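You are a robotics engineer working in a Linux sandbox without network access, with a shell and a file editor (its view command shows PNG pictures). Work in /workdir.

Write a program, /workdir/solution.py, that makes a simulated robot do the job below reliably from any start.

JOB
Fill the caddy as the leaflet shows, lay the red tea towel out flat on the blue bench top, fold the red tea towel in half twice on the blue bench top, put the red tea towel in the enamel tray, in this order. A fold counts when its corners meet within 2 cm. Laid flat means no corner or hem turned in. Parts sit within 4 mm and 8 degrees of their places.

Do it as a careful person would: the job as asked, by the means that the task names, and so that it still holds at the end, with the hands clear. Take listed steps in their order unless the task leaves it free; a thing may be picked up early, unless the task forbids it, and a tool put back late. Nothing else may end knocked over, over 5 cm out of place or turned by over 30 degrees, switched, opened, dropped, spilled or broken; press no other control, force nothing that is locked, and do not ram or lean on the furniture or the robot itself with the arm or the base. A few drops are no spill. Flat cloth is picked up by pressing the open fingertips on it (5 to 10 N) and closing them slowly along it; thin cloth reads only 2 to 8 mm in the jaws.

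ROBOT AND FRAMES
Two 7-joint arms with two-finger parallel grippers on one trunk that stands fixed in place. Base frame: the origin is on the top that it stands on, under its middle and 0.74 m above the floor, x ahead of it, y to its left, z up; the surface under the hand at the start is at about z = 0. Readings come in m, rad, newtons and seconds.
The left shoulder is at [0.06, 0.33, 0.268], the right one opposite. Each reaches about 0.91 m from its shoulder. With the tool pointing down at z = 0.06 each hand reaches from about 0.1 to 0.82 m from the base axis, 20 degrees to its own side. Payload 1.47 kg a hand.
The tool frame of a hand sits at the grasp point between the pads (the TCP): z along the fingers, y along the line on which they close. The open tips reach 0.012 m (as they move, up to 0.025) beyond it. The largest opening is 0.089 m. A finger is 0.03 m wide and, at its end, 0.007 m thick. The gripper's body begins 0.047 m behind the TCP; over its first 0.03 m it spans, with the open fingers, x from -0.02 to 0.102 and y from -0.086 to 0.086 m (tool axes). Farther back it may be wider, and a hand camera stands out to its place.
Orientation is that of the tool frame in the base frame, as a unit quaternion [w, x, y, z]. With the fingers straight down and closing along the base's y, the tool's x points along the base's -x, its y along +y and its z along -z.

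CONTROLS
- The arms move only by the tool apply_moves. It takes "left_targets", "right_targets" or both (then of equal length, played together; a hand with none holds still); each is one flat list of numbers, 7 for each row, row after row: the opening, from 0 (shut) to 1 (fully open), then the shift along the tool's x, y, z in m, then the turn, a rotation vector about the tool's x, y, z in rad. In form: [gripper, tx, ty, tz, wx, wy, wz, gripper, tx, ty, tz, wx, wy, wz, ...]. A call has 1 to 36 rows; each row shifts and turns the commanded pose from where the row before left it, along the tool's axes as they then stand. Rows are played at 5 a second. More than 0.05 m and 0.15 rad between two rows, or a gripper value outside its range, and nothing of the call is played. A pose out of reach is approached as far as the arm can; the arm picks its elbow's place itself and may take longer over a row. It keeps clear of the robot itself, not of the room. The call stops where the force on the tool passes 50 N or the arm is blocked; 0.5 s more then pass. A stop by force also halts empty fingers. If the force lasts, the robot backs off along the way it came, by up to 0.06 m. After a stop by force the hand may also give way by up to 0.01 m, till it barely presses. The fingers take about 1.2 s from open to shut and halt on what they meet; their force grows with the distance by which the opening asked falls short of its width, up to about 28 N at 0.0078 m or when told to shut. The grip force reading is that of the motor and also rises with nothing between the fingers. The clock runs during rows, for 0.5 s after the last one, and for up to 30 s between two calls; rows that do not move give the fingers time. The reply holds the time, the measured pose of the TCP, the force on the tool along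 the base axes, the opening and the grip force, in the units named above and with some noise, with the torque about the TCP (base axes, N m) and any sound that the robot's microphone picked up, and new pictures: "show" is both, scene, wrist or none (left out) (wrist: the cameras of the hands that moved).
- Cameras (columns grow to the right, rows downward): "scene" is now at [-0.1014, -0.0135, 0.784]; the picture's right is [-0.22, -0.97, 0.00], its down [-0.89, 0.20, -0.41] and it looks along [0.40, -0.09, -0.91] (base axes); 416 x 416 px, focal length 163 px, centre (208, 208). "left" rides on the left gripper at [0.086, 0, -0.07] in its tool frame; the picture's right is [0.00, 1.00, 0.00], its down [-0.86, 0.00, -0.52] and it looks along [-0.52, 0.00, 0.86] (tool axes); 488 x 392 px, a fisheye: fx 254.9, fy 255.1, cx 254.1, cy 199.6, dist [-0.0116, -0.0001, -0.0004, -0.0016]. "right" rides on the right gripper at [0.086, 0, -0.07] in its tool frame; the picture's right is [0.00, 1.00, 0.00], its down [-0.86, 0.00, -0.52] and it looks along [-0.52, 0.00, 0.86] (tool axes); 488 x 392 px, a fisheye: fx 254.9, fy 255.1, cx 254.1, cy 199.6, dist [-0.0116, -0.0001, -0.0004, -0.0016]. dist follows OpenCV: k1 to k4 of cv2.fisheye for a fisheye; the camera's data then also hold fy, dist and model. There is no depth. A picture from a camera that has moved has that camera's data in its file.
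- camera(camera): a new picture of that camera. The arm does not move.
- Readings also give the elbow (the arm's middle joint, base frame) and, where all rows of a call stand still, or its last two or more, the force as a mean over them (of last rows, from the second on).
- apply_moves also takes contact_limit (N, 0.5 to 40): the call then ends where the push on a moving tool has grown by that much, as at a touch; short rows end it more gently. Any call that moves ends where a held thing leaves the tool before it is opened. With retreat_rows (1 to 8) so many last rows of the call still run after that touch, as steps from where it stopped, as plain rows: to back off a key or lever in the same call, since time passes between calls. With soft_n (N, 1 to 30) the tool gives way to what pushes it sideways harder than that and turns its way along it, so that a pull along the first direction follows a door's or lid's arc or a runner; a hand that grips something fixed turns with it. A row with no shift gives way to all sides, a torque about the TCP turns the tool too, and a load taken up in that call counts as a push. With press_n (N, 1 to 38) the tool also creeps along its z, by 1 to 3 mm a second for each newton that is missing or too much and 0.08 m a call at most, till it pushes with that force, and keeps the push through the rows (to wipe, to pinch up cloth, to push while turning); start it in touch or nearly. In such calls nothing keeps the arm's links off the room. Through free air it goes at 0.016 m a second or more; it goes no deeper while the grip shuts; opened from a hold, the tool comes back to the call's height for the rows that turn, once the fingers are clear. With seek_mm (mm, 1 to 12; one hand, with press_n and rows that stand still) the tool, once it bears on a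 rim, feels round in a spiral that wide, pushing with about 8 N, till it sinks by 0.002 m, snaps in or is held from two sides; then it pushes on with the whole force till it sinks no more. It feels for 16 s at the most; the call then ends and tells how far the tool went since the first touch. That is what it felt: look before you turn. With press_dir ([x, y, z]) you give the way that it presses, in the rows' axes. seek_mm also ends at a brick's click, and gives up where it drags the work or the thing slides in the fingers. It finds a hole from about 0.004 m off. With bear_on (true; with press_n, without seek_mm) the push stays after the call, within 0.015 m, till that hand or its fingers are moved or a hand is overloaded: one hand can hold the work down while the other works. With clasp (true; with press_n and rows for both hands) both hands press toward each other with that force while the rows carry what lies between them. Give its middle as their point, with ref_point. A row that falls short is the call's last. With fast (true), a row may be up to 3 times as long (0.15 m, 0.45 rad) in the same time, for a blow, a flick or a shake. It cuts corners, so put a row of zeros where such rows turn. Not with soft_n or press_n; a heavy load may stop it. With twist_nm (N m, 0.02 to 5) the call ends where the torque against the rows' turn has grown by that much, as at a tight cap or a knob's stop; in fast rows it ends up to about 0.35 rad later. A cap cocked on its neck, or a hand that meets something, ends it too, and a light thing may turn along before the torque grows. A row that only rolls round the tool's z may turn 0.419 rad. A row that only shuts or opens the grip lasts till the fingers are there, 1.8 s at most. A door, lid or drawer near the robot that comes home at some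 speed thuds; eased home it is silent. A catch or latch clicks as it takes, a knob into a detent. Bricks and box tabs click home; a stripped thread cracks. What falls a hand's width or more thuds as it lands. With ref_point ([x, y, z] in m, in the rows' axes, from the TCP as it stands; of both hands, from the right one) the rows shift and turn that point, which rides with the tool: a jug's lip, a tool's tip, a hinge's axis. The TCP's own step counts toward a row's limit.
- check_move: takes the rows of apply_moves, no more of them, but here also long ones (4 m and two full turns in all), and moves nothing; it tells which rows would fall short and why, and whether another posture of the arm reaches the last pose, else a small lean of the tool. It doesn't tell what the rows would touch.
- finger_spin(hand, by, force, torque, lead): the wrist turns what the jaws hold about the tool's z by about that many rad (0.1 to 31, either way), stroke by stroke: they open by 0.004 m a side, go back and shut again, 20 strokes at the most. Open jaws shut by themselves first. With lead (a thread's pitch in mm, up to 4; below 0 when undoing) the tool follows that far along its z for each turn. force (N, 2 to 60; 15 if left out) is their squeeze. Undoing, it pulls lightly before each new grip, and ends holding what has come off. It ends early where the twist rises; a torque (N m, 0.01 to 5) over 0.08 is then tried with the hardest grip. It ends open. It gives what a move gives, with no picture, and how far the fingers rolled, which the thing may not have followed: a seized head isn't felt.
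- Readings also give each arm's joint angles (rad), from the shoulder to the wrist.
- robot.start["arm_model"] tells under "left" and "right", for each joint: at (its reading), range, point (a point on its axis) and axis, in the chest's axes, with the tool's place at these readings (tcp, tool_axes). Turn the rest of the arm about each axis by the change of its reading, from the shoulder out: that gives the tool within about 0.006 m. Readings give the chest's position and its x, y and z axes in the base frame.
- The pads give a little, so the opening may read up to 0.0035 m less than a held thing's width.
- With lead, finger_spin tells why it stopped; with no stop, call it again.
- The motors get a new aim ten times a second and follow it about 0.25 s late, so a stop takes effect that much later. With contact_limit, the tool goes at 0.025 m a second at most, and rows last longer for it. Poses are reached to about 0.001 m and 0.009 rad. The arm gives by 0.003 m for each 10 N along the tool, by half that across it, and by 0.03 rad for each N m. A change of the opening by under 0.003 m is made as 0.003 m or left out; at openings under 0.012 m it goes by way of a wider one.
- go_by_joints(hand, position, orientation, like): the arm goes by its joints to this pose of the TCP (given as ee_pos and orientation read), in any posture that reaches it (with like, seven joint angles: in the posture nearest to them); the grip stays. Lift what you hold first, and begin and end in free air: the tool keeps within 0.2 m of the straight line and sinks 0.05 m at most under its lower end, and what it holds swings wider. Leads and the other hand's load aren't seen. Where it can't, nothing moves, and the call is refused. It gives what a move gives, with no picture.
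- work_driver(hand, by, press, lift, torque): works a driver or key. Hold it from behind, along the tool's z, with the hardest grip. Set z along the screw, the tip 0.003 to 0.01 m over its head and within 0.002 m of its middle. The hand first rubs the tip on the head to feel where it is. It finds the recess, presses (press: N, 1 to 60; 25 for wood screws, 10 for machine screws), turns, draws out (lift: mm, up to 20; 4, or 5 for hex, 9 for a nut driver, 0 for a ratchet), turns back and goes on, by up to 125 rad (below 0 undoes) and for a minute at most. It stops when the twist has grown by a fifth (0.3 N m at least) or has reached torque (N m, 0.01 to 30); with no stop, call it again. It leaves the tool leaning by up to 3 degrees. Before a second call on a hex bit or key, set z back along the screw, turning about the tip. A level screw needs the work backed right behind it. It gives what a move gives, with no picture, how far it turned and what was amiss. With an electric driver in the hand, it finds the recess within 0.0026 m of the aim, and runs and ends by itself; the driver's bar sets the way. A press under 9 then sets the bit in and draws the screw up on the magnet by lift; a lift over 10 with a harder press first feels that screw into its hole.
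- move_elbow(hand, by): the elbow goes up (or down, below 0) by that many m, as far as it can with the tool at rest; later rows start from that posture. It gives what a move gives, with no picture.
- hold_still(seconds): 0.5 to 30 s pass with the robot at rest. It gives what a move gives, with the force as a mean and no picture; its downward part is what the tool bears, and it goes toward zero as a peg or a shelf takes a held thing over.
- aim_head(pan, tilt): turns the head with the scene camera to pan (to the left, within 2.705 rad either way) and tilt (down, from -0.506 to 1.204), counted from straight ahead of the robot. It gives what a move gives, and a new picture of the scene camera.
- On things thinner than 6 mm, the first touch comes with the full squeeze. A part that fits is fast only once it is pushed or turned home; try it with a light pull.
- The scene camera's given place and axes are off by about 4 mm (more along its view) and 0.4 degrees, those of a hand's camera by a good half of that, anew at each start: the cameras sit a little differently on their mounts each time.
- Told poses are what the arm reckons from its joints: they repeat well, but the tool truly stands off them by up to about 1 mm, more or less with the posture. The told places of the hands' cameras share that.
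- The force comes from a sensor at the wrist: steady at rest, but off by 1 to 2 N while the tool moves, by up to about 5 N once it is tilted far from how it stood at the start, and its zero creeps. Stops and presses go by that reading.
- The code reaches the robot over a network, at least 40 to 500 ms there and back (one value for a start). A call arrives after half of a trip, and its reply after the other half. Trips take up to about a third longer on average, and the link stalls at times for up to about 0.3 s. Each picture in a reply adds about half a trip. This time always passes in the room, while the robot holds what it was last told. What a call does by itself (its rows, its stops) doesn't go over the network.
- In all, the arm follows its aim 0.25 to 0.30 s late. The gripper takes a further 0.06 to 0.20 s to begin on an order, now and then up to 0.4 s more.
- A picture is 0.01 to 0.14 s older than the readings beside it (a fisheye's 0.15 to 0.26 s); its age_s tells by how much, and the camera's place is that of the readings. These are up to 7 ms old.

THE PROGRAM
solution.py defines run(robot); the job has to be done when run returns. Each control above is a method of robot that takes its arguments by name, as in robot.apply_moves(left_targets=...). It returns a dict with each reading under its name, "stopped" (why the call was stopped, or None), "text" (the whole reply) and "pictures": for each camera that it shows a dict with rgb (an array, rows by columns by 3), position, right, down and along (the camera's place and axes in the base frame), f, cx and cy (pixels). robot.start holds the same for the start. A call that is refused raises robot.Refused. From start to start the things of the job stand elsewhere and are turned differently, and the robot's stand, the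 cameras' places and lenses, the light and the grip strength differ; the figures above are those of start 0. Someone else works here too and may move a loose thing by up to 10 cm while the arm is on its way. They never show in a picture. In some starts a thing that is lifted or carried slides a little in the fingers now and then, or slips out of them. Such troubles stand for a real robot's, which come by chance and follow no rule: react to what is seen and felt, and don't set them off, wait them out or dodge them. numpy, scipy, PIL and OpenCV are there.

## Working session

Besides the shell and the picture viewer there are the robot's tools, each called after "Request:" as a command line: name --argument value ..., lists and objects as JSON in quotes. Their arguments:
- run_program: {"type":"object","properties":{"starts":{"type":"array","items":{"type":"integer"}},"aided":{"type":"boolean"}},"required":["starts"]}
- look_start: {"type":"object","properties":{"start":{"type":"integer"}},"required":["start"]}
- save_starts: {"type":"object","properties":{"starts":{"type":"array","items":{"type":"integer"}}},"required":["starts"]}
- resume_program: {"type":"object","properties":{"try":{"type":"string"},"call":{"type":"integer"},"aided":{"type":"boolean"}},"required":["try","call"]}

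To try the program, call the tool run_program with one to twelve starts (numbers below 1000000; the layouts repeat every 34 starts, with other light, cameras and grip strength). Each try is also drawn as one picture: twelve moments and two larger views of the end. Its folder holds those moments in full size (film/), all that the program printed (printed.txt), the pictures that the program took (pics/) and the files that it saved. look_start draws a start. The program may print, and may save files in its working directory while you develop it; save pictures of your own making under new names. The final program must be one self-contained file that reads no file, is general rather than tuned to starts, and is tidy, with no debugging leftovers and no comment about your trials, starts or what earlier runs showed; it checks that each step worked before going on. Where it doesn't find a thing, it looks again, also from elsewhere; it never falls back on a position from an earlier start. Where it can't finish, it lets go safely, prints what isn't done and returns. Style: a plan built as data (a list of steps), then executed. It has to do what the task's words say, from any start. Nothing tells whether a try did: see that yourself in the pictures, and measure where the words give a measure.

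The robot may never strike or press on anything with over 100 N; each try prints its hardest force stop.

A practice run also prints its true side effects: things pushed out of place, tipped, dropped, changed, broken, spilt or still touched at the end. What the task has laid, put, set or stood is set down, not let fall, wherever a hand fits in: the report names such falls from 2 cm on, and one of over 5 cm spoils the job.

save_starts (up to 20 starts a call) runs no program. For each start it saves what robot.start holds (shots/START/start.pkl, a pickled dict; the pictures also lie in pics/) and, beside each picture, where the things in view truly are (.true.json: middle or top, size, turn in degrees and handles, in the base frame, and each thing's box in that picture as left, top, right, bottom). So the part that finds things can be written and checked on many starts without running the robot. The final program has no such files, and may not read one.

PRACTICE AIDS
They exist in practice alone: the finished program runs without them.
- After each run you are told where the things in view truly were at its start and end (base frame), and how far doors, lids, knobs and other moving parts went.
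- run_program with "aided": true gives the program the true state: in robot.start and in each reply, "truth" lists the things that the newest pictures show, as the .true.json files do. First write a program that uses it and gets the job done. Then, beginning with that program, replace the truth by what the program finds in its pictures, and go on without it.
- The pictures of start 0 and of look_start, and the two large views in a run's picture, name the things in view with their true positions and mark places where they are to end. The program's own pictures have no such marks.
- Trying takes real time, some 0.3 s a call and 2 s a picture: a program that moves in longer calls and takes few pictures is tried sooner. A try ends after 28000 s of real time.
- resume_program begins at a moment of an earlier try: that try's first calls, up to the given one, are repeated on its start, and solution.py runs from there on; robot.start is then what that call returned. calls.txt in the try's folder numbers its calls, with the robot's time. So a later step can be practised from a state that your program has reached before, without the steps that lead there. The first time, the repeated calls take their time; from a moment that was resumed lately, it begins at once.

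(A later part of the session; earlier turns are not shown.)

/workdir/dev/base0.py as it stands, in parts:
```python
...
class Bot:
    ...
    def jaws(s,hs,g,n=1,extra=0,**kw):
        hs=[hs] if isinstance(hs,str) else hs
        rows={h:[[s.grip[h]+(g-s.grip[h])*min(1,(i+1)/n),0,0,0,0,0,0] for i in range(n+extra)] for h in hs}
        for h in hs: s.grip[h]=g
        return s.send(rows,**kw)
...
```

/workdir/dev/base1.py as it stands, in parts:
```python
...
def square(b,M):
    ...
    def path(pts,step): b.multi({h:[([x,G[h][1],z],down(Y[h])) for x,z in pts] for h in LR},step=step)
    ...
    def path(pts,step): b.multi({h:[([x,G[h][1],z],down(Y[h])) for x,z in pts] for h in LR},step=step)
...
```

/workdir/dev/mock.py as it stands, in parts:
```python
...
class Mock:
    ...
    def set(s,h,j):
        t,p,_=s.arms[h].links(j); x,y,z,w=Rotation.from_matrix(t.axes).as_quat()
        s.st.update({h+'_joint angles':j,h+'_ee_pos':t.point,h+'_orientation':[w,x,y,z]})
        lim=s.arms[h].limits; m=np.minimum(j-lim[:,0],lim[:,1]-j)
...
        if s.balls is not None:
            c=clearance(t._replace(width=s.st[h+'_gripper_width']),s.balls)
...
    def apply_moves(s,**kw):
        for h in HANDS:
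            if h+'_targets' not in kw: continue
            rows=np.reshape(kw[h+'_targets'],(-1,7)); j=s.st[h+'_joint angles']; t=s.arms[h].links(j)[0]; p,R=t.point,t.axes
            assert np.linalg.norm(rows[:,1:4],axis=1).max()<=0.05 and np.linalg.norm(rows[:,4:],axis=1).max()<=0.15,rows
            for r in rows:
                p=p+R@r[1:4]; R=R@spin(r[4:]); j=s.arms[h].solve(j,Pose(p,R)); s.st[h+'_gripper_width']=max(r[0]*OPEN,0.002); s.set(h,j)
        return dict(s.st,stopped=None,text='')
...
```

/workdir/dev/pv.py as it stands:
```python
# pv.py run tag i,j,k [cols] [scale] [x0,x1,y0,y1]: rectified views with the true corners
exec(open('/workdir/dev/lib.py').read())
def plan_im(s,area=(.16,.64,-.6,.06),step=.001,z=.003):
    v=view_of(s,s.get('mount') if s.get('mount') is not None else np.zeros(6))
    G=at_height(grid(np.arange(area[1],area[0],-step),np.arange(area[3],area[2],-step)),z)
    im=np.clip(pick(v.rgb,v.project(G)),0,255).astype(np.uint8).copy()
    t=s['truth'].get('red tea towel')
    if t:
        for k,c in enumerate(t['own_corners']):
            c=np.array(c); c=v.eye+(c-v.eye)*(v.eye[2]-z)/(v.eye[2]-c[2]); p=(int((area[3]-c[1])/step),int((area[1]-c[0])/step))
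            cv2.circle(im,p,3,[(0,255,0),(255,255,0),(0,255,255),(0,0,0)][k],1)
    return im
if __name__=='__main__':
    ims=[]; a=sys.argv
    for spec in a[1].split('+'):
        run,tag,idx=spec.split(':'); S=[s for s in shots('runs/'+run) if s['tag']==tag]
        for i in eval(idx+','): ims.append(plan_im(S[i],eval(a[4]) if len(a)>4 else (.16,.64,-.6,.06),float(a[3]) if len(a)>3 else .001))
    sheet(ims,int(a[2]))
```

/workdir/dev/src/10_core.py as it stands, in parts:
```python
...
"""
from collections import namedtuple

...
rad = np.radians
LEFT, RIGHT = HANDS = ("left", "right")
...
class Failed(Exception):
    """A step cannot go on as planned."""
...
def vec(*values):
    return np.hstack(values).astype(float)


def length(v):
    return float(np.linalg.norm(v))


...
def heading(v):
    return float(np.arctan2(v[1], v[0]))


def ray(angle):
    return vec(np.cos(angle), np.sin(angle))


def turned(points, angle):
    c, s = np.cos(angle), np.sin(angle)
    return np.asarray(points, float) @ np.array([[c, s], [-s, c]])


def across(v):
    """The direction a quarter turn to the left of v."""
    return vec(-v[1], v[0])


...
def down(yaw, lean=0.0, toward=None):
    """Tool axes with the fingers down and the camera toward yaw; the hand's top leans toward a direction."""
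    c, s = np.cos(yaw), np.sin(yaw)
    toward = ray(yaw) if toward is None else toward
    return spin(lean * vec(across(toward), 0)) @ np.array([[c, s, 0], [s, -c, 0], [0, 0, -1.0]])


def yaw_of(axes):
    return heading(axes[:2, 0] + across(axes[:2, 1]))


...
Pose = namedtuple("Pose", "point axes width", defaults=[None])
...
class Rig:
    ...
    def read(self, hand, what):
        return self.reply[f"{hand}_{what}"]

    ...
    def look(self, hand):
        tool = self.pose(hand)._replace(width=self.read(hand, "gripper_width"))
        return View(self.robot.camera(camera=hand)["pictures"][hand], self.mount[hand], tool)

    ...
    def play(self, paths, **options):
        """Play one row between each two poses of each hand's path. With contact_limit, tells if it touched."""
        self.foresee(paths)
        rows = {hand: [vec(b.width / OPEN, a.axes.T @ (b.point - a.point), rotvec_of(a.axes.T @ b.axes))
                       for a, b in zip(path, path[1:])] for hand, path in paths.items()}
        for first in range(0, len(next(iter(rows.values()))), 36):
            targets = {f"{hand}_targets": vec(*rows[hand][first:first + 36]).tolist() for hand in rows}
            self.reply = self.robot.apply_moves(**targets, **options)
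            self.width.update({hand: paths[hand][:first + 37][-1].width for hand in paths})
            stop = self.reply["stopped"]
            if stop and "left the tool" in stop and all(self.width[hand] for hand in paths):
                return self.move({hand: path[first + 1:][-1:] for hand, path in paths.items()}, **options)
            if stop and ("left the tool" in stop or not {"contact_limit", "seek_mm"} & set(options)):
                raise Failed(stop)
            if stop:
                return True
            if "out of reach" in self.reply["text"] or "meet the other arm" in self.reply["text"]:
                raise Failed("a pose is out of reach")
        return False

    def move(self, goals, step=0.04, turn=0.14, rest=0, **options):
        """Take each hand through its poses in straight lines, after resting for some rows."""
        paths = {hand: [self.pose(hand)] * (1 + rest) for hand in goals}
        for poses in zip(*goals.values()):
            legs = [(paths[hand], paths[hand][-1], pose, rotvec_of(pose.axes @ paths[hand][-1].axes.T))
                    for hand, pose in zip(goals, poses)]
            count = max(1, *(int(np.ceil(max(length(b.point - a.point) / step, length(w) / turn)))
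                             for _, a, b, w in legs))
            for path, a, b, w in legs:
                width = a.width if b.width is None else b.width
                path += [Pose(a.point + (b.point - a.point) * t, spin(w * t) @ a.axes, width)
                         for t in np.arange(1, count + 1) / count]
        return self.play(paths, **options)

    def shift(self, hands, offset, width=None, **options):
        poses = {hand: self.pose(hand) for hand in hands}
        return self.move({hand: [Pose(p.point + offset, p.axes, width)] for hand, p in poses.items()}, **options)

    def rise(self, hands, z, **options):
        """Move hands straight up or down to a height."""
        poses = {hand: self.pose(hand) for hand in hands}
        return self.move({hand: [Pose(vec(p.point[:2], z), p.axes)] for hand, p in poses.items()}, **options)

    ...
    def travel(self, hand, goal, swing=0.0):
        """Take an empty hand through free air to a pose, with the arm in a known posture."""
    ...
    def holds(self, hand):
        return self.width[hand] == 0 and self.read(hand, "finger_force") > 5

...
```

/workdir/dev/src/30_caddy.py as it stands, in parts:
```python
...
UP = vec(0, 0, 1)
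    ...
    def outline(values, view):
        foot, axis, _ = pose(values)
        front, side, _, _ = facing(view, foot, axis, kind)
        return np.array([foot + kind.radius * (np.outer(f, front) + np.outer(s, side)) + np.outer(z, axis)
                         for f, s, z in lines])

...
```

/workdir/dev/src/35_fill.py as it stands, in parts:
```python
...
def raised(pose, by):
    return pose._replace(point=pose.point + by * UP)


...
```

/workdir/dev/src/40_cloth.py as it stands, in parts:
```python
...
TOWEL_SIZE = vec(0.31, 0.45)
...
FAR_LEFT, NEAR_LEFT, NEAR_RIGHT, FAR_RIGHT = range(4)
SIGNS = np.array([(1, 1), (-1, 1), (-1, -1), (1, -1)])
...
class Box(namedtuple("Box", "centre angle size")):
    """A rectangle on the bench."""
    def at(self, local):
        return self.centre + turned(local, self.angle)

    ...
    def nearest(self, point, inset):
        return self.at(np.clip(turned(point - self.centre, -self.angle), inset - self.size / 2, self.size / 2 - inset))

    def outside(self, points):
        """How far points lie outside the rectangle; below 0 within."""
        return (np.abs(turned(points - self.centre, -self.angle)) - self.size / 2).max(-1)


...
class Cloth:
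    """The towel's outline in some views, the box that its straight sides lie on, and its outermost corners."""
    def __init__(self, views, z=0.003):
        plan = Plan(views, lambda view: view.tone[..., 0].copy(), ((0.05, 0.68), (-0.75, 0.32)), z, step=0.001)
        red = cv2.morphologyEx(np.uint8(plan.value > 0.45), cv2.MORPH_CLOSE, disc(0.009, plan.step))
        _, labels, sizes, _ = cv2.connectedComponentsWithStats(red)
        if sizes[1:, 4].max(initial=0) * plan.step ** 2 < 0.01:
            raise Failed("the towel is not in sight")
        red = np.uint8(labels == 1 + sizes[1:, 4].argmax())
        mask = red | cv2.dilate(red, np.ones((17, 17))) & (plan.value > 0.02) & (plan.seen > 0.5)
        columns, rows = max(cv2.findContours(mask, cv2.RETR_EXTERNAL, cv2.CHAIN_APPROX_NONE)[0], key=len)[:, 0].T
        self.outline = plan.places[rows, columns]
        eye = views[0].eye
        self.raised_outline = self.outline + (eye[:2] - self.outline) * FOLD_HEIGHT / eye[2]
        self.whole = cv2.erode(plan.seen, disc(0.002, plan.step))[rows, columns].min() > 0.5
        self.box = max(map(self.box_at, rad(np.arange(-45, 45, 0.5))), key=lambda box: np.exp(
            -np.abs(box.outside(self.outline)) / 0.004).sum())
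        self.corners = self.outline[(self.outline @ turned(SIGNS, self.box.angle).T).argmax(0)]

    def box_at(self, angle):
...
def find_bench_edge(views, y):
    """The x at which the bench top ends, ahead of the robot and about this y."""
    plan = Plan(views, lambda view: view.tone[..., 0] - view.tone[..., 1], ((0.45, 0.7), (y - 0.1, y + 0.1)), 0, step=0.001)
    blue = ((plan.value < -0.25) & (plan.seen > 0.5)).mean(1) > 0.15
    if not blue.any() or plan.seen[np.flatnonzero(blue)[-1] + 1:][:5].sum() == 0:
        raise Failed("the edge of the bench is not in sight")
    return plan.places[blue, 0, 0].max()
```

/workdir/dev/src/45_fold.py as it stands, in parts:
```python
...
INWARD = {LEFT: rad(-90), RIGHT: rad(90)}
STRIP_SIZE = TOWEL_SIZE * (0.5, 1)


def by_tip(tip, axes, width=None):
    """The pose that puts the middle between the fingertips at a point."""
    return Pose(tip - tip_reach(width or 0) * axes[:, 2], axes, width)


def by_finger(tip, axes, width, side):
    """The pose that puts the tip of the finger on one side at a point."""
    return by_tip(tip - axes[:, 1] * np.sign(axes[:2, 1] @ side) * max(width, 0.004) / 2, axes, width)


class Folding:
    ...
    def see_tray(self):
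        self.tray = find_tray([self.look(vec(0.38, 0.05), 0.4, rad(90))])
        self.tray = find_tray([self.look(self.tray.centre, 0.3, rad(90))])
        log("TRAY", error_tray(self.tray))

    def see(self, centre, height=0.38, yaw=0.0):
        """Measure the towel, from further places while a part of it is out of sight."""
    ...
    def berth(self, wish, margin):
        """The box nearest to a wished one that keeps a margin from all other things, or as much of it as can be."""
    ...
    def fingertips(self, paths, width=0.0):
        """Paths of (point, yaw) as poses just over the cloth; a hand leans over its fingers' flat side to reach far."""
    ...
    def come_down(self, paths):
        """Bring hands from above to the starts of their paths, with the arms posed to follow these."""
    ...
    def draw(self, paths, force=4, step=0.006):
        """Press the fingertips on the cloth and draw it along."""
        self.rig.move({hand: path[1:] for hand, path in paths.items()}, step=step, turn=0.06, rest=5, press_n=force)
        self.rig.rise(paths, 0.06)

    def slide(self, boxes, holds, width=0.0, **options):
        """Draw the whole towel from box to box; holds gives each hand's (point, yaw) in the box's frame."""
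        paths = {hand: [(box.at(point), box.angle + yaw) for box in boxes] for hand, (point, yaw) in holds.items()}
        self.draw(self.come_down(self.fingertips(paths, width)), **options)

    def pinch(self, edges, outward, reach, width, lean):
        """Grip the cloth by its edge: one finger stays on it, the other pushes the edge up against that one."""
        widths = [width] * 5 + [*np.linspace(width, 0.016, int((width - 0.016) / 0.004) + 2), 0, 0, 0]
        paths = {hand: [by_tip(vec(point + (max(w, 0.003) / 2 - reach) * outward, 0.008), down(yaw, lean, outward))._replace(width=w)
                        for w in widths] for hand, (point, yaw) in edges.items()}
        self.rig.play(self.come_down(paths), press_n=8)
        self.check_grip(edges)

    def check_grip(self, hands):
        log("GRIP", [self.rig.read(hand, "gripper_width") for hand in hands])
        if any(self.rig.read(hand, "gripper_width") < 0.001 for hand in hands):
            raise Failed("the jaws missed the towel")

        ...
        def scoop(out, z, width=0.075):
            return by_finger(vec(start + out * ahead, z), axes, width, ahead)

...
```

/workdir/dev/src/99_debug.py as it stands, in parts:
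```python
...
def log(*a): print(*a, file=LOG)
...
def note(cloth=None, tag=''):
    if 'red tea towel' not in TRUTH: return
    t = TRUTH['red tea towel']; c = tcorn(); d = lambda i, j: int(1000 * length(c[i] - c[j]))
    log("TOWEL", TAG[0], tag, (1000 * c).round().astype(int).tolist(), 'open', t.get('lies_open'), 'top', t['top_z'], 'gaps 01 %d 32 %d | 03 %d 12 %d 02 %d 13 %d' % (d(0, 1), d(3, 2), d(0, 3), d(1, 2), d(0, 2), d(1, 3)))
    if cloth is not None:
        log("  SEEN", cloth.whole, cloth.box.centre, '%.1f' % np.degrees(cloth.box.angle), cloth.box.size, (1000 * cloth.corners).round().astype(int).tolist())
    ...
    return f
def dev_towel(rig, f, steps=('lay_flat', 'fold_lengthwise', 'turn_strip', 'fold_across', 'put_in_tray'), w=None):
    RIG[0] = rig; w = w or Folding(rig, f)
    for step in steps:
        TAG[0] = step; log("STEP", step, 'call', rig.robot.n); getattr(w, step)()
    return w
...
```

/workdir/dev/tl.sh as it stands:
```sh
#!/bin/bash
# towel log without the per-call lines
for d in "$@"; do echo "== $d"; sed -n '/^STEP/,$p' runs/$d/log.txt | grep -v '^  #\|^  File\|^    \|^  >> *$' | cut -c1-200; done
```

Request:
resume_program --try "065_start11" --call 126 --aided true

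```text
start 11: the program ran to its end; ended at 284 s after 15 calls; force stops 0; side effects: none; picture: runs/069_start11/film.png
truly, at the start (base frame, m): sauce caddy middle [0.512, -0.637, 0.017], turned 93.0 degrees; tomato sauce bottle middle [0.344, -0.475, 0.065], turned 144.0 degrees; mustard bottle middle [0.334, -0.633, 0.065], turned -9.0 degrees; relish bottle middle [0.301, -0.559, 0.065], turned -144.0 degrees; salt pot middle [0.391, -0.752, 0.035], turned -5.0 degrees; pepper pot middle [0.327, -0.784, 0.035], turned -114.0 degrees; herb pot middle [0.394, -0.572, 0.035], turned -89.0 degrees; red tea towel middle [0.364, -0.24, 0.003], its own corners [[0.436, -0.199, 0.002], [0.18, -0.036, 0.004], [0.352, -0.265, 0.002], [0.543, -0.443, 0.004]], 72% lying open; blue bench top top [0.24, -0.25, 0.0], turned 90.0 degrees; towel tray top [0.395, 0.095, 0.004], turned 90.0 degrees; leaflet middle [0.08, -0.7, 0.133], turned 93.0 degrees; enamel tray middle [0.395, 0.095, 0.015], turned 90.0 degrees
truly, at the end (base frame, m): sauce caddy middle [0.511, -0.637, 0.017], turned 93.0 degrees; tomato sauce bottle middle [0.483, -0.704, 0.073], turned 147.0 degrees; mustard bottle middle [0.48, -0.64, 0.073], turned -6.0 degrees; relish bottle middle [0.477, -0.577, 0.073], turned -125.0 degrees; salt pot middle [0.548, -0.699, 0.043], turned 12.0 degrees; pepper pot middle [0.544, -0.637, 0.043], turned -111.0 degrees; herb pot middle [0.54, -0.574, 0.043], turned -131.0 degrees; red tea towel middle [0.406, -0.259, 0.001], its own corners [[0.565, -0.024, 0.001], [0.262, -0.041, 0.001], [0.249, -0.484, 0.001], [0.56, -0.459, 0.001]], 93% lying open; blue bench top top [0.24, -0.25, 0.0], turned 90.0 degrees; towel tray top [0.395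, 0.095, 0.004], turned 90.0 degrees
```

```bash
cd /workdir && dev/tl.sh 069_start11 | cut -c1-150; python3 dev/pv.py 069_start11:s:-1 1 0.001 "(.19,.63,-.55,.04)"
```

```text
== 069_start11
STEP
TOWEL s dragged [[557, -57, 33], [262, -41, 1], [249, -484, 1], [560, -459, 1]] open 0.92 top 0.033 gaps 01 297 32 312 | 03 403 12 443 02 527 13 513
TOWEL s  [[565, -24, 1], [262, -41, 1], [249, -484, 1], [560, -459, 1]] open 0.93 top 0.008 gaps 01 303 32 312 | 03 435 12 443 02 558 13 513
  SEEN True [ 0.4068 -0.2561] -2.5 [0.3105 0.478 ] [[564, -30], [265, -41], [247, -483], [553, -459]]
```

View /tmp/o.png

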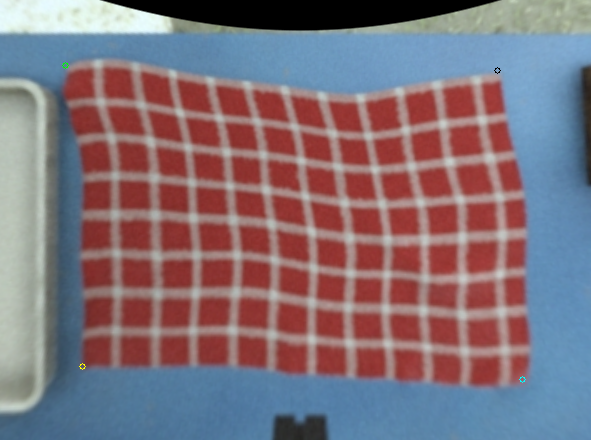

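```bash
cd /workdir && cat dev/src/35_fill.py
```

```text
# ---------------------------------------------------------------- filling the caddy

CARRY_Z = 0.148     # height of a carried part's bottom: over the bottles in the caddy
LOOKOUTS = [[((0.33, -0.72, 0.33), -90), ((0.42, -0.63, 0.27), 0), ((0.33, -0.56, 0.33), 90)],
            [((0.36, -0.5, 0.3), 30), ((0.44, -0.74, 0.3), -40), ((0.32, -0.8, 0.3), -120)]]


class NoRoom(Failed):
    """Other things leave the hand no room."""


def hand_points(width):
    """Points on the outside of a hand and its wrist, in the tool frame."""
    half, tip = width / 2, tip_reach(width)
    finger = [(half, tip), (half + 0.007, tip), (half + 0.009, 0), (half + 0.017, -0.015), (half + 0.028, -0.03),
              (half + 0.042, -0.047), (half + 0.042, -0.075), (half + 0.015, -0.047)]
    points = [(x, side * y, z) for y, z in finger for side in (-1, 1) for x in (-0.016, 0, 0.016)]
    points += [(x, y, z) for x in (-0.02, 0.04, 0.06, 0.08, 0.102) for y in (-0.03, -0.01, 0.01, 0.03)
               for z in (-0.047, -0.075)]
    points += [(*point, z) for point in circle((0, 0), 0.052, 16) for z in (-0.08, -0.14, -0.2)]
    return np.array(points)


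def clearance(pose, balls):
    """Least distance from a hand to things given as balls, one (x, y, z, radius) in each row."""
    points = pose.point + hand_points(pose.width) @ pose.axes.T
    return (cdist(points, balls[:, :3]) - balls[:, 3]).min()


def raised(pose, by):
    return pose._replace(point=pose.point + by * UP)


def balls_of(part, found):
    kind = part.kind
    chain = [(z, kind.radius) for z in np.linspace(0.008, kind.side - 0.006, 8)]
    chain += [(0.1, 0.016), (0.115, 0.008), (0.125, 0.006)] * (kind is BOTTLE)
    return np.array([vec(found.foot + z * found.axis, radius) for z, radius in chain])


class Filling:
    """Puts the parts in the caddy with the right hand, and keeps what is known of where things are."""

    def __init__(self, rig):
        self.rig = rig
        self.caddy = self.sheet = None
        self.views, self.loose, self.placed = [], {}, []

    def empty(self):
        return [part for part in LEAFLET if part not in self.placed]

    def seated(self, part):
        return Found(vec(hole_of(part, self.caddy), CADDY_FLOOR), UP, 1)

    def obstacles(self, but=None):
        """All that stands on this end of the bench, as balls."""
        things = {**self.loose, **{part: self.seated(part) for part in self.placed}}
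        block = self.caddy[:2] + turned(grid(np.linspace(-0.047, 0.047, 7), np.linspace(-0.081, 0.081, 11)), self.caddy[2])
        z, y = grid(np.arange(0, SHEET_TOP, 0.015), np.linspace(-1, 1, 29) * (SHEET_WIDTH / 2 - 0.01)).reshape(-1, 2).T
        sheet = at_height(self.sheet[:2] + turned(np.stack([-SHEET_SLOPE * z - 0.012, y], 1), self.sheet[2]), z)
        return np.vstack([at_height(at_height(block.reshape(-1, 2), 0.018), 0.018), at_height(sheet, 0.014),
                          *(balls_of(part, found) for part, found in things.items() if part is not but)])

    def free_places(self):
        """The places on the bench at which a loose part could be."""
        places = grid(np.arange(0.06, 0.6, 0.006), np.arange(-0.99, -0.25, 0.006)).reshape(-1, 2)
        x, y = turned(places - self.sheet[:2], -self.sheet[2]).T
        clear = (x > 0.012) | (np.abs(y) > SHEET_WIDTH / 2 + 0.02)
        clear &= (np.abs(turned(places - self.caddy[:2], -self.caddy[2])) > CADDY_SIZE / 2).any(1)
        return places[clear & (np.linalg.norm(places - self.rig.arms[RIGHT].base, axis=1) > 0.1)]

    def look_round(self, lookouts):
        rig, views = self.rig, []
        rig.rise([RIGHT], 0.38 if rig.pose(RIGHT).point[0] < 0.12 else 0.3)
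        for point, yaw in lookouts:
            (rig.swing if rig.holds(RIGHT) else rig.travel)(RIGHT, Pose(vec(point), down(rad(yaw))))
            views.append(rig.look(RIGHT))
        return views

    def find_caddy(self, views):
        caddy = match_caddy(views, self.caddy)
        if self.caddy is None:
            self.rig.mount[RIGHT] = calibrate_camera(views, caddy)
        caddy = fit_caddy(views, self.empty(), caddy)
        if caddy is None:
            raise Failed("the caddy's holes are not in sight")
        self.caddy = caddy

    def survey(self):
        """Find the caddy, the leaflet and the loose parts; where one is not plain to see, look from more sides."""
        self.views, self.loose = [], {}
        for lookouts in LOOKOUTS:
            self.views += self.look_round(lookouts)
            try:
                self.find_caddy(self.views)
            except Failed:
                continue
            self.sheet = find_sheet(self.views)
            finds = {part: find_part(self.views, part, self.free_places()) for part in self.empty()}
            for part, found in finds.items(): log("FOUND", part.name, found.foot, found.axis, "%.2f" % found.score, error(part, found))
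            self.loose = {part: found for part, found in finds.items() if found.score > 0.33}
            if all(found.score > 0.55 and found.axis[2] for found in finds.values()):
                return

    def roomiest(self, part, options):
        """Of (pose, dislike) pairs, a pose that the hand can come down to, clear of the other things."""
        balls, arm = self.obstacles(but=part), self.rig.arms[RIGHT]
        rooms = [min(clearance(raised(pose, z), balls) for z in (0, 0.03, 0.06)) for pose, _ in options]
        for room, (pose, _) in sorted(zip(rooms, options), key=lambda pair: pair[1][1] - min(pair[0], 0.016)):
            if room > 0.001 and all(arm.posture(raised(pose, z)) is not None for z in (CARRY_Z, 0)):
                log("pose", pose.point, "yaw %.0f lean %.0f room %.3f" % (np.degrees(yaw_of(pose.axes)), np.degrees(lean_of(pose.axes)), room))
                return pose
        raise NoRoom(f"there is no room for the hand at the {part.name}")

    def hole_yaw(self, part):
        """Where the hand's camera points as a part goes in: the fingers then pass beside no bottle."""
        return wrap(self.caddy[2] - rad(90) * (part.kind is BOTTLE))

    def look_closer(self, part):
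        """How far a part is from where it was thought to be, by one more view from near by."""
        view, found = self.rig.look(RIGHT), self.loose[part]
        near = at_height(grid(*[np.arange(-0.021, 0.022, 0.003)] * 2).reshape(-1, 2), 0)
        scores = likeness([view], part, found.foot + near, found.axis)
        here = scores[np.linalg.norm(near, axis=1) < 0.0035].max()
        log("STILL %.2f %.2f" % (here, scores.max()), error(part, found))
        if here < max(0.2, 0.65 * scores.max()):
            raise Failed(f"the {part.name} is not where it was")
        log("   ", error(part, fit_part([*self.views, view], part, found)))
        return fit_part([*self.views, view], part, found).foot - found.foot

    def take(self, part, grasp):
        """Come down on a part from above, see that it is still there, and shut the jaws on it."""
        rig = self.rig
        rig.travel(RIGHT, Pose(vec(grasp.point[:2], 0.21), grasp.axes))
        rig.move({RIGHT: [raised(grasp, max(0.06, 0.14 - grasp.point[2]))]})
        if rig.move({RIGHT: [grasp._replace(point=grasp.point + self.look_closer(part))]}, step=0.02, contact_limit=6):
            raise Failed(f"something is in the way of the {part.name}")
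        rig.shift([RIGHT], 0, width=0.0)
        if abs(rig.read(RIGHT, "gripper_width") - 2 * part.kind.radius + 0.001) > 0.004:
            rig.shift([RIGHT], 0, width=grasp.width)
            raise Failed(f"the jaws missed the {part.name}")

    def release(self, part):
        self.rig.shift([RIGHT], 0, width=2 * part.kind.radius + 0.012)
        self.rig.shift([RIGHT], -0.045 * self.rig.pose(RIGHT).axes[:, 2])
        self.rig.rise([RIGHT], 0.2)

    def set_down(self, part, pose):
        """Carry a held part to a pose on the bench, lower it till it touches and let go."""
        rig, over = self.rig, Pose(vec(pose.point[:2], CARRY_Z + part.kind.grip_z), pose.axes)
        rig.rise([RIGHT], over.point[2], step=0.025)
        rig.swing(RIGHT, over._replace(axes=down(yaw_of(pose.axes), max(0, lean_of(pose.axes)))), step=0.03)
        rig.move({RIGHT: [over]}, turn=0.1)
        rig.move({RIGHT: [Pose(pose.point - 0.01 * UP, pose.axes)]}, step=0.01, contact_limit=3)
        self.release(part)

    def handle(self, part, grasp, place):
        """Take a part and place it; if that fails with the part still held, put it back."""
        self.take(part, grasp)
        try:
            place()
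        except Failed:
            if self.rig.holds(RIGHT):
                self.set_down(part, grasp)
            raise

    def grasp_standing(self, part):
        point = self.loose[part].foot + part.kind.grip_z * UP
        return self.roomiest(part, [(Pose(point, down(yaw, lean), 2 * part.kind.radius + 0.02),
                                     0.001 * abs(yaw - self.hole_yaw(part)) + 0.015 * lean)
                                    for lean in rad([0, 10, 18, 25]) for yaw in rad(np.arange(-150, 121, 15))])

    def grasp_lying(self, part):
        """From above, near the part's top, with the camera on that side."""
        (foot, axis, _), kind = self.loose[part], part.kind
        return self.roomiest(part, [
            (Pose(vec((foot + (kind.grip_z - 0.008 + 0.012 * lean) * axis)[:2], 0.026 + 0.012 * lean),
                  down(heading(axis) + skew, lean), 2 * kind.radius + 0.02), 0.03 * abs(skew) - 0.015 * lean)
            for lean in rad([25, 15, 5]) for skew in rad([0, -12, 12])])

    def stand_elsewhere(self, part, away_from=None):
        """Stand a part, upright or lying, on a free spot of the bench."""
        (foot, axis, _), base = self.loose[part], self.rig.arms[RIGHT].base
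        grasp = self.grasp_standing(part) if axis[2] else self.grasp_lying(part)
        upright = spin(np.cross(vec(ray(yaw_of(grasp.axes)), 0), UP) * (0 if axis[2] else np.pi / 2))
        bench = Plan(self.views, lambda view: view.like(BENCH), ((0.2, 0.52), (-0.9, -0.38)), 0, step=0.006)
        spots = bench.places[::5, ::5][cv2.blur(bench.value, (9, 9))[::5, ::5] > 0.85]
        balls, options = self.obstacles(but=part), []
        for spot in spots[(cdist(spots, balls[:, :2]) - balls[:, 3]).min(1) > 0.045]:
            if length(spot - base) < 0.6 and (away_from is None or length(spot - away_from) > 0.16):
                for skew in rad([0, -35, 35, -70, 70]):
                    turn = spin((heading(spot - base) + skew - yaw_of(grasp.axes)) * UP) @ upright
                    pose = Pose(vec(spot, 0) + turn @ (grasp.point - foot), turn @ grasp.axes, grasp.width)
                    wrist = pose.point - 0.27 * pose.axes[:, 2]
                    if cdist([wrist], balls[:, :3]).min() > 0.17:
                        options.append((pose, 0.002 * abs(skew) - 0.03 * min(wrist[1], -0.35)))
        stand = self.roomiest(part, options)
        self.handle(part, grasp, lambda: self.set_down(part, stand))

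    def make_room(self, part):
        """Move the part that stands nearest to this one out of the way."""
        here = self.loose[part].foot + part.kind.grip_z * self.loose[part].axis
        rooms = {other: clearance(Pose(here, down(0), 0.06), balls_of(other, found))
                 for other, found in self.loose.items() if other is not part and found.axis[2]}
        if min(rooms.values(), default=1) > 0.05:
            raise Failed(f"there is no room for the hand at the {part.name}")
        self.stand_elsewhere(min(rooms, key=rooms.get), away_from=here[:2])

    def over_hole(self, part):
        """Carry a part to over its hole, wherever the caddy now is; gives the pose with the part at the bench's level."""
        rig, held = self.rig, self.rig.pose(RIGHT).axes
        rig.rise([RIGHT], CARRY_Z + part.kind.grip_z, step=0.025)
        for lookouts in [*LOOKOUTS, None]:
            axes = spin((self.hole_yaw(part) - yaw_of(held)) * UP) @ held
            rig.swing(RIGHT, Pose(vec(hole_of(part, self.caddy), CARRY_Z + part.kind.grip_z), axes), step=0.03)
            caddy = fit_caddy([rig.look(RIGHT)], self.empty(), self.caddy)
            log("OVER", None if caddy is None else np.round(1000 * (hole_of(part, caddy) - hole_of(part, self.caddy)), 1))
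            if caddy is not None:
                self.caddy = caddy
                return Pose(vec(hole_of(part, caddy), part.kind.grip_z), axes)
            if lookouts:
                self.find_caddy(self.look_round(lookouts))
        raise Failed("the caddy's holes are not in sight")

    def insert(self, part):
        """Lower a held part into its hole, feeling for the hole if it meets the rim."""
        rig, goal = self.rig, self.over_hole(part)
        rig.move({RIGHT: [raised(goal, CADDY_TOP + 0.018)]}, step=0.03)
        for seek in (4, 9, None):
            rig.rise([RIGHT], goal.point[2] - 0.006, step=0.01, contact_limit=4)
            log("DEPTH %.4f" % (rig.pose(RIGHT).point[2] - part.kind.grip_z), seek)
            if rig.pose(RIGHT).point[2] - part.kind.grip_z < CADDY_TOP - 0.01:
                return
            if seek:
                rig.move({RIGHT: [rig.pose(RIGHT)]}, rest=3, press_n=9, seek_mm=seek, press_dir=(-UP @ goal.axes).tolist())
                rig.shift([RIGHT], 0.002 * UP)
        raise Failed(f"the {part.name} does not go into its hole")

    def stands_in_hole(self, part):
        view = self.rig.look(RIGHT)
        top = at_height(circle(hole_of(part, self.caddy), 0.008, 8), CADDY_FLOOR + part.kind.side + 0.004)
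        log("SEATED %.2f" % view.at(view.like(top_colour(part)), top)[0].mean(), error(part, self.seated(part)))
        return view.at(view.like(top_colour(part)), top)[0].mean() > 0.2

    def try_to_put(self, part):
        """Put a part in its hole and give True, or else do what must be done first."""
        if part not in self.loose:
            self.survey()
        if part not in self.loose:
            raise Failed(f"the {part.name} is not in sight")
        try:
            if not self.loose[part].axis[2]:
                return self.stand_elsewhere(part)
            grasp = self.grasp_standing(part)
        except NoRoom:
            return self.make_room(part)
        self.handle(part, grasp, lambda: self.insert(part))
        self.release(part)
        return self.stands_in_hole(part)

    def put(self, part):
        trouble = Failed(f"the {part.name} is not seen in its hole")
        for _ in range(8):
            try:
                TAG[0] = part.name
                if self.try_to_put(part):
                    self.placed.append(part)
                    del self.loose[part]
                    return
            except Failed as failure:
                log("TROUBLE", failure)
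                trouble = failure
                self.rig.let_go([RIGHT])
            self.loose = {}
        raise trouble
```

```bash
cd /workdir && cp dev/src/45_fold.py dev/old_45_fold.py && python3 - <<'E'
p='/workdir/dev/src/10_core.py'; s=open(p).read()
old=s[s.index('        for first in range(0, len(next(iter(rows.values()))), 36):'):s.index('    def move(self, goals')]
new='''        laden = any(map(self.holds, paths))
        for first in range(0, len(next(iter(rows.values()))), 36):
            targets = {f"{hand}_targets": vec(*rows[hand][first:first + 36]).tolist() for hand in rows}
            self.reply = self.robot.apply_moves(**targets, **options)
            self.width.update({hand: paths[hand][:first + 37][-1].width for hand in paths})
            stop = self.reply["stopped"]
            if stop and "left the tool" in stop and not laden:      # cloth that only clung to the fingers
                row = first + int(re.search(r"row (\\d+)|$", stop)[1] or 1)
                return self.move({hand: path[row:] for hand, path in paths.items()}, **options)
            if stop and ("left the tool" in stop or not {"contact_limit", "seek_mm"} & set(options)):
                raise Failed(stop)
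            if stop:
                return True
            if "out of reach" in self.reply["text"] or "meet the other arm" in self.reply["text"]:
                raise Failed("a pose is out of reach")
        return False

'''
s=s.replace(old,new)
s=s.replace('from collections import namedtuple','import re\nfrom collections import namedtuple')
s=s.replace('''        return self.width[hand] == 0 and self.read(hand, "finger_force") > 5''','''        return self.width[hand] == 0 and self.read(hand, "finger_force") > 5 and self.read(hand, "gripper_width") > 0.001''')
open(p,'w').write(s)

p='/workdir/dev/src/40_cloth.py'; s=open(p).read()
s=s.replace('''        self.corners = self.outline[(self.outline @ turned(SIGNS, self.box.angle).T).argmax(0)]
''','''        self.corners = self.outermost(turned(SIGNS, self.box.angle))

    def outermost(self, directions):
        return self.outline[(self.outline @ np.transpose(directions)).argmax(0)]
''')
open(p,'w').write(s)

p='/workdir/dev/src/45_fold.py'; s=open(p).read()
head=s[:s.index('    def check_grip(self')]
head=head.replace('''STRIP_SIZE = TOWEL_SIZE * (0.5, 1)
''','''STRIP_SIZE = TOWEL_SIZE * (0.5, 1)
OVERHANG = 0.012        # how far an edge is slid over the bench's, for a finger to pass under it
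''')
rest='''    def scoop(self, point, ahead):
        """Pass a finger of the right hand under an edge that hangs over the bench's, turn it up and shut the jaws."""
        rig, yaw = self.rig, heading(across(ahead))

        def under(out, z, width=0.075):
            return by_finger(vec(point + out * ahead, z), down(yaw, rad(30), ahead), width, ahead)

        inmost = max(-0.011, self.edge + 0.001 - point[0])
        rig.travel(RIGHT, Pose(vec(point, 0.15), down(yaw)))
        rig.move({RIGHT: [under(0.015, 0.03), under(0.015, -0.03), under(inmost, -0.03)]}, step=0.02)
        rig.move({RIGHT: [under(inmost, -0.012), under(inmost - 0.005, -0.002), under(-0.023, 0.008)]}, step=0.005)
        rig.play({RIGHT: [under(-0.023, 0.008, width) for width in (*np.linspace(0.075, 0.014, 8), 0, 0)]})
        self.check_grip([RIGHT])

    def check_grip(self, hands):
        log("GRIP", [self.rig.read(hand, "gripper_width") for hand in hands])
        if not all(map(self.rig.holds, hands)):
            raise Failed("the towel is not in the jaws")

    def carry(self, ahead, ways, step=0.02):
        """Take held edges through (point, height, lean) stations; a hand's top leans ahead, or back as far as it may."""
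        def pose(hand, point, z, lean):
            lean = max(rad(lean), min(0, (0.205 - length(point - self.rig.arms[hand].base)) / 0.27))
            return by_tip(vec(point, z), down(heading(ahead) + INWARD[hand], lean, ahead))

        self.rig.move({hand: [pose(hand, *station) for station in way] for hand, way in ways.items()}, step=step, turn=0.1)
        self.check_grip(ways)

    def corner_below(self, hand, expected, outward):
        """Where a corner of the lower layer lies, seen past the edge that the hand holds."""
        corner = Cloth([self.rig.look(hand)]).outermost(outward)
        log("BELOW", hand, expected, corner); note()
        return corner if length(corner - expected) < 0.05 else expected

    def unhand(self, hands, outward, width):
        """Open the jaws slowly, following the edge as it drops, and lift the hands off."""
        poses = {hand: self.rig.pose(hand) for hand in hands}
        self.rig.play({hand: [Pose(pose.point + vec(outward * w / 4, 0), pose.axes, w)
                              for w in (0, 0, *np.linspace(0.013, width, 4), width)] for hand, pose in poses.items()})
        self.rig.move({hand: [raised(pose, 0.012), Pose(pose.point + 0.04 * UP, down(yaw_of(pose.axes)))]
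                       for hand, pose in ((hand, self.rig.pose(hand)) for hand in hands)})

    def pat(self, spots, ahead):
        """Smooth down edges that stand up, coming from ahead of them."""
        self.rig.move({hand: [by_tip(vec(point + out * ahead, z), down(heading(ahead) + INWARD[hand]), 0.0)
                              for out, z in ((0.032, 0.05), (0.032, 0.016), (0.01, 0.005))]
                       for hand, point in spots.items()}, step=0.012)
        self.rig.shift(spots, 0, rest=3, press_n=6)
        self.rig.rise(spots, 0.06)

    def check_size(self, least, most, trouble):
        """Fail unless the sides of the towel's box, the shorter one first, are within bounds."""
        size = np.sort(self.cloth.box.size)
        if (size < least).any() or (size > most).any():
            raise Failed(f"{trouble}: it covers {size[0]:.3f} by {size[1]:.3f} m")

    # -- laying it flat

    def open_flap(self, flap):
        """Draw a turned-in corner out, across the nearer side first, while the other hand pins the cloth behind it."""
        rig, box, (depth, corner, outward) = self.rig, self.cloth.box, flap
        local = turned(outward, -box.angle)
        insets = np.array([(0.045, 0.008), (0.02, 0.012)])[:, ::1 if abs(local[1]) > abs(local[0]) else -1]
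        way = [corner - (2 * depth - 0.031) * outward, *(corner - turned(insets * np.sign(local), box.angle))]
        pin = box.nearest(corner - max(0.39, 2 * depth + 0.15) * outward, inset=0.04)
        yaw = heading(across(outward) * np.sign(-outward[1]))
        hand, other = (LEFT, RIGHT) if outward[1] > 0 else (RIGHT, LEFT)
        log("FLAP depth %.3f" % depth, way[0], outward)
        paths = self.come_down(self.fingertips({hand: [(point, yaw) for point in way], other: [(pin, yaw)]}))
        rig.shift([other], 0, rest=4, press_n=8, bear_on=True)
        self.draw({hand: paths[hand]}, step=0.012)
        rig.rise([other], 0.08)

    def square_up(self, goal, corners):
        """Draw two opposite corners to their places."""
        inward = goal.corners(0.03) - goal.corners()
        paths = {hand: [(points[corner] + inward[corner], goal.angle + INWARD[hand]) for points in (self.cloth.corners, goal.corners())]
                 for hand, corner in zip(HANDS, corners)}
        self.draw(self.come_down(self.fingertips(paths)))

    def lay_flat(self):
        """Slide the towel to a free place, open its turned-in corners and draw it square."""
        self.see_tray()
        y = self.tray.centre[1] - 0.22
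        self.edge = find_bench_edge([self.look(vec(0.53, y), 0.25, rad(90))], y)
        log("EDGE %.4f" % self.edge)
        goal = self.berth(Box(vec(self.edge - 0.186, self.tray.centre[1] - 0.35), 0.0, TOWEL_SIZE), 0.012)
        squared = False
        for attempt in range(12):
            cloth = self.see(goal.centre)
            self.check_size((0.22, 0.3), (0.42, 0.55), "the towel cannot be opened")
            box = cloth.box._replace(size=TOWEL_SIZE)
            flaps = [flap for flap in map(cloth.flap, (NEAR_RIGHT, NEAR_LEFT, FAR_RIGHT, FAR_LEFT))
                     if flap.depth > (0.026 if squared else 0.045)]
            errors = np.linalg.norm(cloth.corners - goal.corners(), axis=1)
            log("FLAPS", np.array([cloth.flap(k).depth for k in range(4)]), errors, "dent %.4f" % -cloth.box.outside(cloth.outline).min())
            squared = False
            if np.linalg.norm(box.corners() - goal.corners(), axis=1).max() > (0.05 if attempt else 0.008):
                self.slide([box, goal], {LEFT: ((-0.105, 0.11), rad(-25)), RIGHT: ((0.105, -0.165), rad(-25))})
            elif flaps:
                for flap in flaps:
                    self.open_flap(flap)
            elif errors.max() > 0.011:
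                self.square_up(goal, (FAR_LEFT, NEAR_RIGHT) if errors.argmax() % 2 == 0 else (NEAR_LEFT, FAR_RIGHT))
                squared = True
            else:
                return
        raise Failed("the towel does not lie flat")

    # -- folding it

    def fold_lengthwise(self):
        """Carry the two far corners over to the near ones."""
        box, corners = self.cloth.box, self.cloth.corners
        ahead = ray(box.angle)
        inward = {hand: ray(box.angle + INWARD[hand]) for hand in HANDS}
        far = {LEFT: corners[FAR_LEFT], RIGHT: corners[FAR_RIGHT]}
        near = {LEFT: corners[NEAR_LEFT], RIGHT: corners[NEAR_RIGHT]}

        def arc(hands, *stations):
            ends = {hand: np.array([far[hand] - 0.033 * ahead, near[hand] + 0.031 * ahead]) + 0.015 * inward[hand] for hand in hands}
            self.carry(ahead, {hand: [((1 - share, share) @ ends[hand], z, -10 * share) for share, z in stations] for hand in hands})

        self.pinch({hand: (far[hand] + 0.015 * inward[hand], heading(inward[hand])) for hand in HANDS}, ahead, 0.033, 0.045, rad(1.5))
        try:
            arc(HANDS, (0, 0.022), (0.07, 0.042), (0.24, 0.072), (0.43, 0.1), (0.52, 0.1), (0.73, 0.056))
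        except Failed:
            if any(map(self.rig.holds, HANDS)):
                arc(list(filter(self.rig.holds, HANDS)), (0.45, 0.09), (0.15, 0.06), (0, 0.02))
            raise
        near = {hand: self.corner_below(hand, near[hand], -ahead - 0.6 * inward[hand]) for hand in HANDS}
        arc(HANDS, (0.95, 0.012), (1, 0.012))
        self.unhand(HANDS, -ahead, 0.06)
        self.pat({hand: near[hand] + 0.015 * inward[hand] for hand in HANDS}, ahead)
        self.see(box.centre)
        self.check_size((0.145, 0.44), (0.18, 0.495), "the towel is not folded in half")

    def slide_to_edge(self, way, holds):
        """Slide the folded towel through some boxes till its far end hangs over the bench's edge, square to it."""
        for _ in range(3):
            self.slide([self.cloth.box, *way], holds, force=5, width=0.085, step=0.011)
            cloth = self.see(way[-1].centre, 0.32, rad(90))
            out = cloth.corners[[FAR_LEFT, FAR_RIGHT], 0] - self.edge - OVERHANG
            log("OUT", out)
            if -0.005 < out.min() and out.max() < 0.02:
                return
            holds = {hand: (turned(point, way[-1].angle), yaw + way[-1].angle) for hand, (point, yaw) in holds.items()}
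            way = [Box(cloth.box.centre - (out.mean(), 0), 0.0, cloth.box.size)]
        raise Failed("the towel's end does not hang over the bench's edge")

    def turn_strip(self):
        """Turn the folded strip a quarter turn, so that one end hangs a little over the bench's far edge."""
        box = self.cloth.box
        end = vec(self.edge + OVERHANG + 0.003 - TOWEL_SIZE[1] / 2, self.tray.centre[1] - 0.22)
        way = [self.berth(Box(box.centre + (end - box.centre) * share, rad(angle), STRIP_SIZE), 0.012)
               for angle, share in ((10, 0), (20, 0), (45, (0.1, 0.1)), (70, (0.6, 0.55)))]
        self.slide_to_edge([*way, Box(end, rad(90), STRIP_SIZE)], {LEFT: ((0, 0.15), INWARD[LEFT]), RIGHT: ((0, -0.15), INWARD[RIGHT])})

    def fold_across(self):
        """Scoop up the end that hangs over the edge, as one turns a page, and carry it over to the other end."""
        box, corners = self.cloth.box, self.cloth.corners
        ahead, left = ray(box.angle), across(ray(box.angle))

        def arc(corner, *stations):
            self.carry(ahead, {RIGHT: [(corner + out * ahead + (0.052 + aside) * left, z, lean) for out, aside, z, lean in stations]})

        self.scoop(corners[FAR_RIGHT] + 0.052 * left + 0.002 * ahead, ahead)
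        pull = 0.718 - corners[FAR_RIGHT, 0]
        arc(corners[FAR_RIGHT], (-0.015, 0, 0.023, 30), (0.022, 0, 0.04, 15), (pull, 0, 0.075, 0))
        near = corners[NEAR_RIGHT] + (pull + 0.045) * ahead - 0.015 * left
        arc(near, (0.31, 0, 0.13, 0), (0.22, 0.025, 0.15, 0), (0.145, 0.035, 0.11, -10))
        near = self.corner_below(RIGHT, near, -ahead - left)
        arc(near, (0.075, 0.035, 0.052, -20), (0.04, 0.014, 0.025, -20), (0.025, 0, 0.016, -20), (0.02, 0, 0.016, -20))
        self.unhand([RIGHT], -ahead, 0.05)
        self.see(near + 0.115 * ahead + 0.08 * left, 0.28, rad(90))
        self.check_size((0.145, 0.21), (0.2, 0.255), "the towel is not folded twice")

    # -- into the tray

    def turn_stack(self):
        """Turn the folded towel half round, so that its four hems hang a little over the bench's far edge."""
        box = self.cloth.box
        middle = vec(self.edge - 0.19, self.tray.centre[1] - 0.28)
        end = vec(self.edge + OVERHANG + 0.004 - box.size[0] / 2, middle[1])
        way = [Box(centre, angle, box.size) for centre, angle in ((middle, box.angle), (middle, rad(90)), (middle, rad(180)), (end, rad(180)))]
        self.slide_to_edge(way, {RIGHT: ((0, 0), rad(-90))})

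    def put_in_tray(self):
        """Scoop up all four hems, lift the towel and lay it out along the tray's floor."""
        box = self.cloth.box
        self.see_tray()
        ahead, side = ray(box.angle), box.size[1] / 2 - 0.07
        start = box.at((box.size[0] / 2, side))
        self.scoop(start, ahead)
        self.carry(ahead, {RIGHT: [(start - back * ahead, z, lean) for back, z, lean in (
            (0.02, 0.03, 30), (0.045, 0.11, 15), (0.11, 0.2, 0), (0.18, 0.27, 0))]})
        self.carry(ray(self.tray.angle), {RIGHT: [(self.tray.at((x, side)), z, lean) for x, z, lean in (
            (-0.13, 0.27, 0), (-0.115, 0.215, 0), (-0.05, 0.17, 5), (0.03, 0.1, 15), (0.075, 0.045, 25), (0.088, 0.022, 25))]}, step=0.016)
        self.unhand([RIGHT], ray(self.tray.angle), 0.04)
        self.see(self.tray.centre, 0.3, rad(90))
        log("RIM %.4f" % self.tray.outside(self.cloth.outline).max())
        self.check_size((0.145, 0.21), (0.21, 0.265), "the towel has not stayed folded")
        if self.tray.outside(self.cloth.outline).max() > 0.005:
            raise Failed("the towel hangs over the tray's rim")
'''
open(p,'w').write(head+rest)
p='/workdir/dev/src/99_debug.py'; s=open(p).read()
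s=s.replace("'fold_across', 'put_in_tray')","'fold_across', 'turn_stack', 'put_in_tray')")
open(p,'w').write(s)
E
cat dev/mock.py | head -70
```

```text
exec(open('/workdir/dev/lib.py').read())
import sys,traceback
class Refused(Exception): pass
class Mock:
    Refused=Refused
    def __init__(s,l):
        s.start=start_of(l); s.st=dict(s.start); s.arms={h:Arm(s.start,h) for h in HANDS}; s.low={}; s.balls=None; s.tag=''; s.margin={}
        for h in HANDS: s.set(h,np.array(s.st[h+'_joint angles']))
    def set(s,h,j):
        t,p,_=s.arms[h].links(j); x,y,z,w=Rotation.from_matrix(t.axes).as_quat()
        s.st.update({h+'_joint angles':j,h+'_ee_pos':t.point,h+'_orientation':[w,x,y,z]})
        lim=s.arms[h].limits; m=np.minimum(j-lim[:,0],lim[:,1]-j)
        if m.min()<0.0: s.margin[s.tag]=(h,int(m.argmin()),float(round(m.min(),2)))
        if s.balls is not None:
            c=clearance(t._replace(width=s.st[h+'_gripper_width']),s.balls)
            if c<s.low.get(s.tag,(1,))[0]: s.low[s.tag]=(float(round(c,3)),h[0],t.point.round(2).tolist())
    def apply_moves(s,**kw):
        for h in HANDS:
            if h+'_targets' not in kw: continue
            rows=np.reshape(kw[h+'_targets'],(-1,7)); j=s.st[h+'_joint angles']; t=s.arms[h].links(j)[0]; p,R=t.point,t.axes
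            assert np.linalg.norm(rows[:,1:4],axis=1).max()<=0.05 and np.linalg.norm(rows[:,4:],axis=1).max()<=0.15,rows
            for r in rows:
                p=p+R@r[1:4]; R=R@spin(r[4:]); j=s.arms[h].solve(j,Pose(p,R)); s.st[h+'_gripper_width']=max(r[0]*OPEN,0.002); s.set(h,j)
        return dict(s.st,stopped=None,text='')
    def go_by_joints(s,hand,position,orientation,like):
        s.set(hand,np.array(like)); return dict(s.st,stopped=None,text='')
def fake(box,cut=()):
    c=Cloth.__new__(Cloth); c.box=box; c.corners=box.corners(); c.whole=True; o=box.sides(100).reshape(-1,2)
    for k,n,d in cut:
        n=turned(n,box.angle); e=d-(box.corners()[k]-o)@n; o=o-np.maximum(e,0)[:,None]*n
    c.outline=c.raised_outline=o; return c
Rig.look=lambda s,h:None
def peek(tag,d=None): return d
def error_tray(b): pass
for l in map(int,sys.argv[1:]) if sys.argv[1:] else range(34):
    t=TR[l]; m=Mock(l); rig=Rig(m); f=Filling(rig); k=t['sauce caddy']; lf=t['leaflet']
    f.caddy=vec(k['centre'][:2],rad(k['yaw']%180-90)); f.placed=list(LEAFLET); a=rad(lf['yaw']-90); f.sheet=vec(lf['centre'][:2]+0.0965*ray(a),a)
    tray=Box(vec(t['enamel tray']['centre'][:2]),0.,TRAY_SIZE); m.balls=np.vstack([f.obstacles(),at_height(at_height(tray.sides(),0.028),0.002).reshape(-1,4)])
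    find_tray=lambda v:tray; find_bench_edge=lambda v,y:t['blue bench top']['top'][0]+0.358
    w=Folding(rig,f); c=np.array(t['red tea towel']['own_corners'])[:,:2]; b0=Box((c[1]+c[3])/2,heading(c[1]-c[3])-np.arctan2(.31,.45)-rad(90),TOWEL_SIZE)
    A=(0,vec(.363,.932),.112);B=(2,vec(-.58,-.815),.131); seq=[]
    def see(centre,height=0.38,yaw=0.):
        w.look(centre,height,yaw); n=len(seq); seq.append(0); g=Box(centre,0.,TOWEL_SIZE); m.tag='%d'%n
        w.cloth=[lambda:fake(b0,[A,B]),lambda:fake(g,[A,B]),lambda:fake(g,[(2,B[1],.04)]),lambda:fake(g._replace(centre=centre+(.006,.006))),lambda:fake(g._replace(angle=.04)),lambda:fake(g),
                 lambda:fake(Box(centre,0.,STRIP_SIZE)),lambda:fake(Box(centre,0.,STRIP_SIZE[::-1])),lambda:fake(Box(centre,0.,vec(.23,.158))),lambda:fake(g)][n]()
        if n==1: w.goal=centre
        return w.cloth
    w.see=see
    try:
        for step in ('lay_flat','fold_lengthwise','turn_strip','fold_across','put_in_tray'): getattr(w,step)()
        res='ok'
    except Failed as e: res='FAIL %s at %s %s'%(e,m.tag,'>'.join([x.name for x in traceback.extract_tb(e.__traceback__)][1:-1]))
    if res!='ok' or m.margin or any(v[0]<0.001 for v in m.low.values()): print(l,res,getattr(w,'goal',''),{k:v for k,v in m.low.items() if v[0]<0.001},m.margin)
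```

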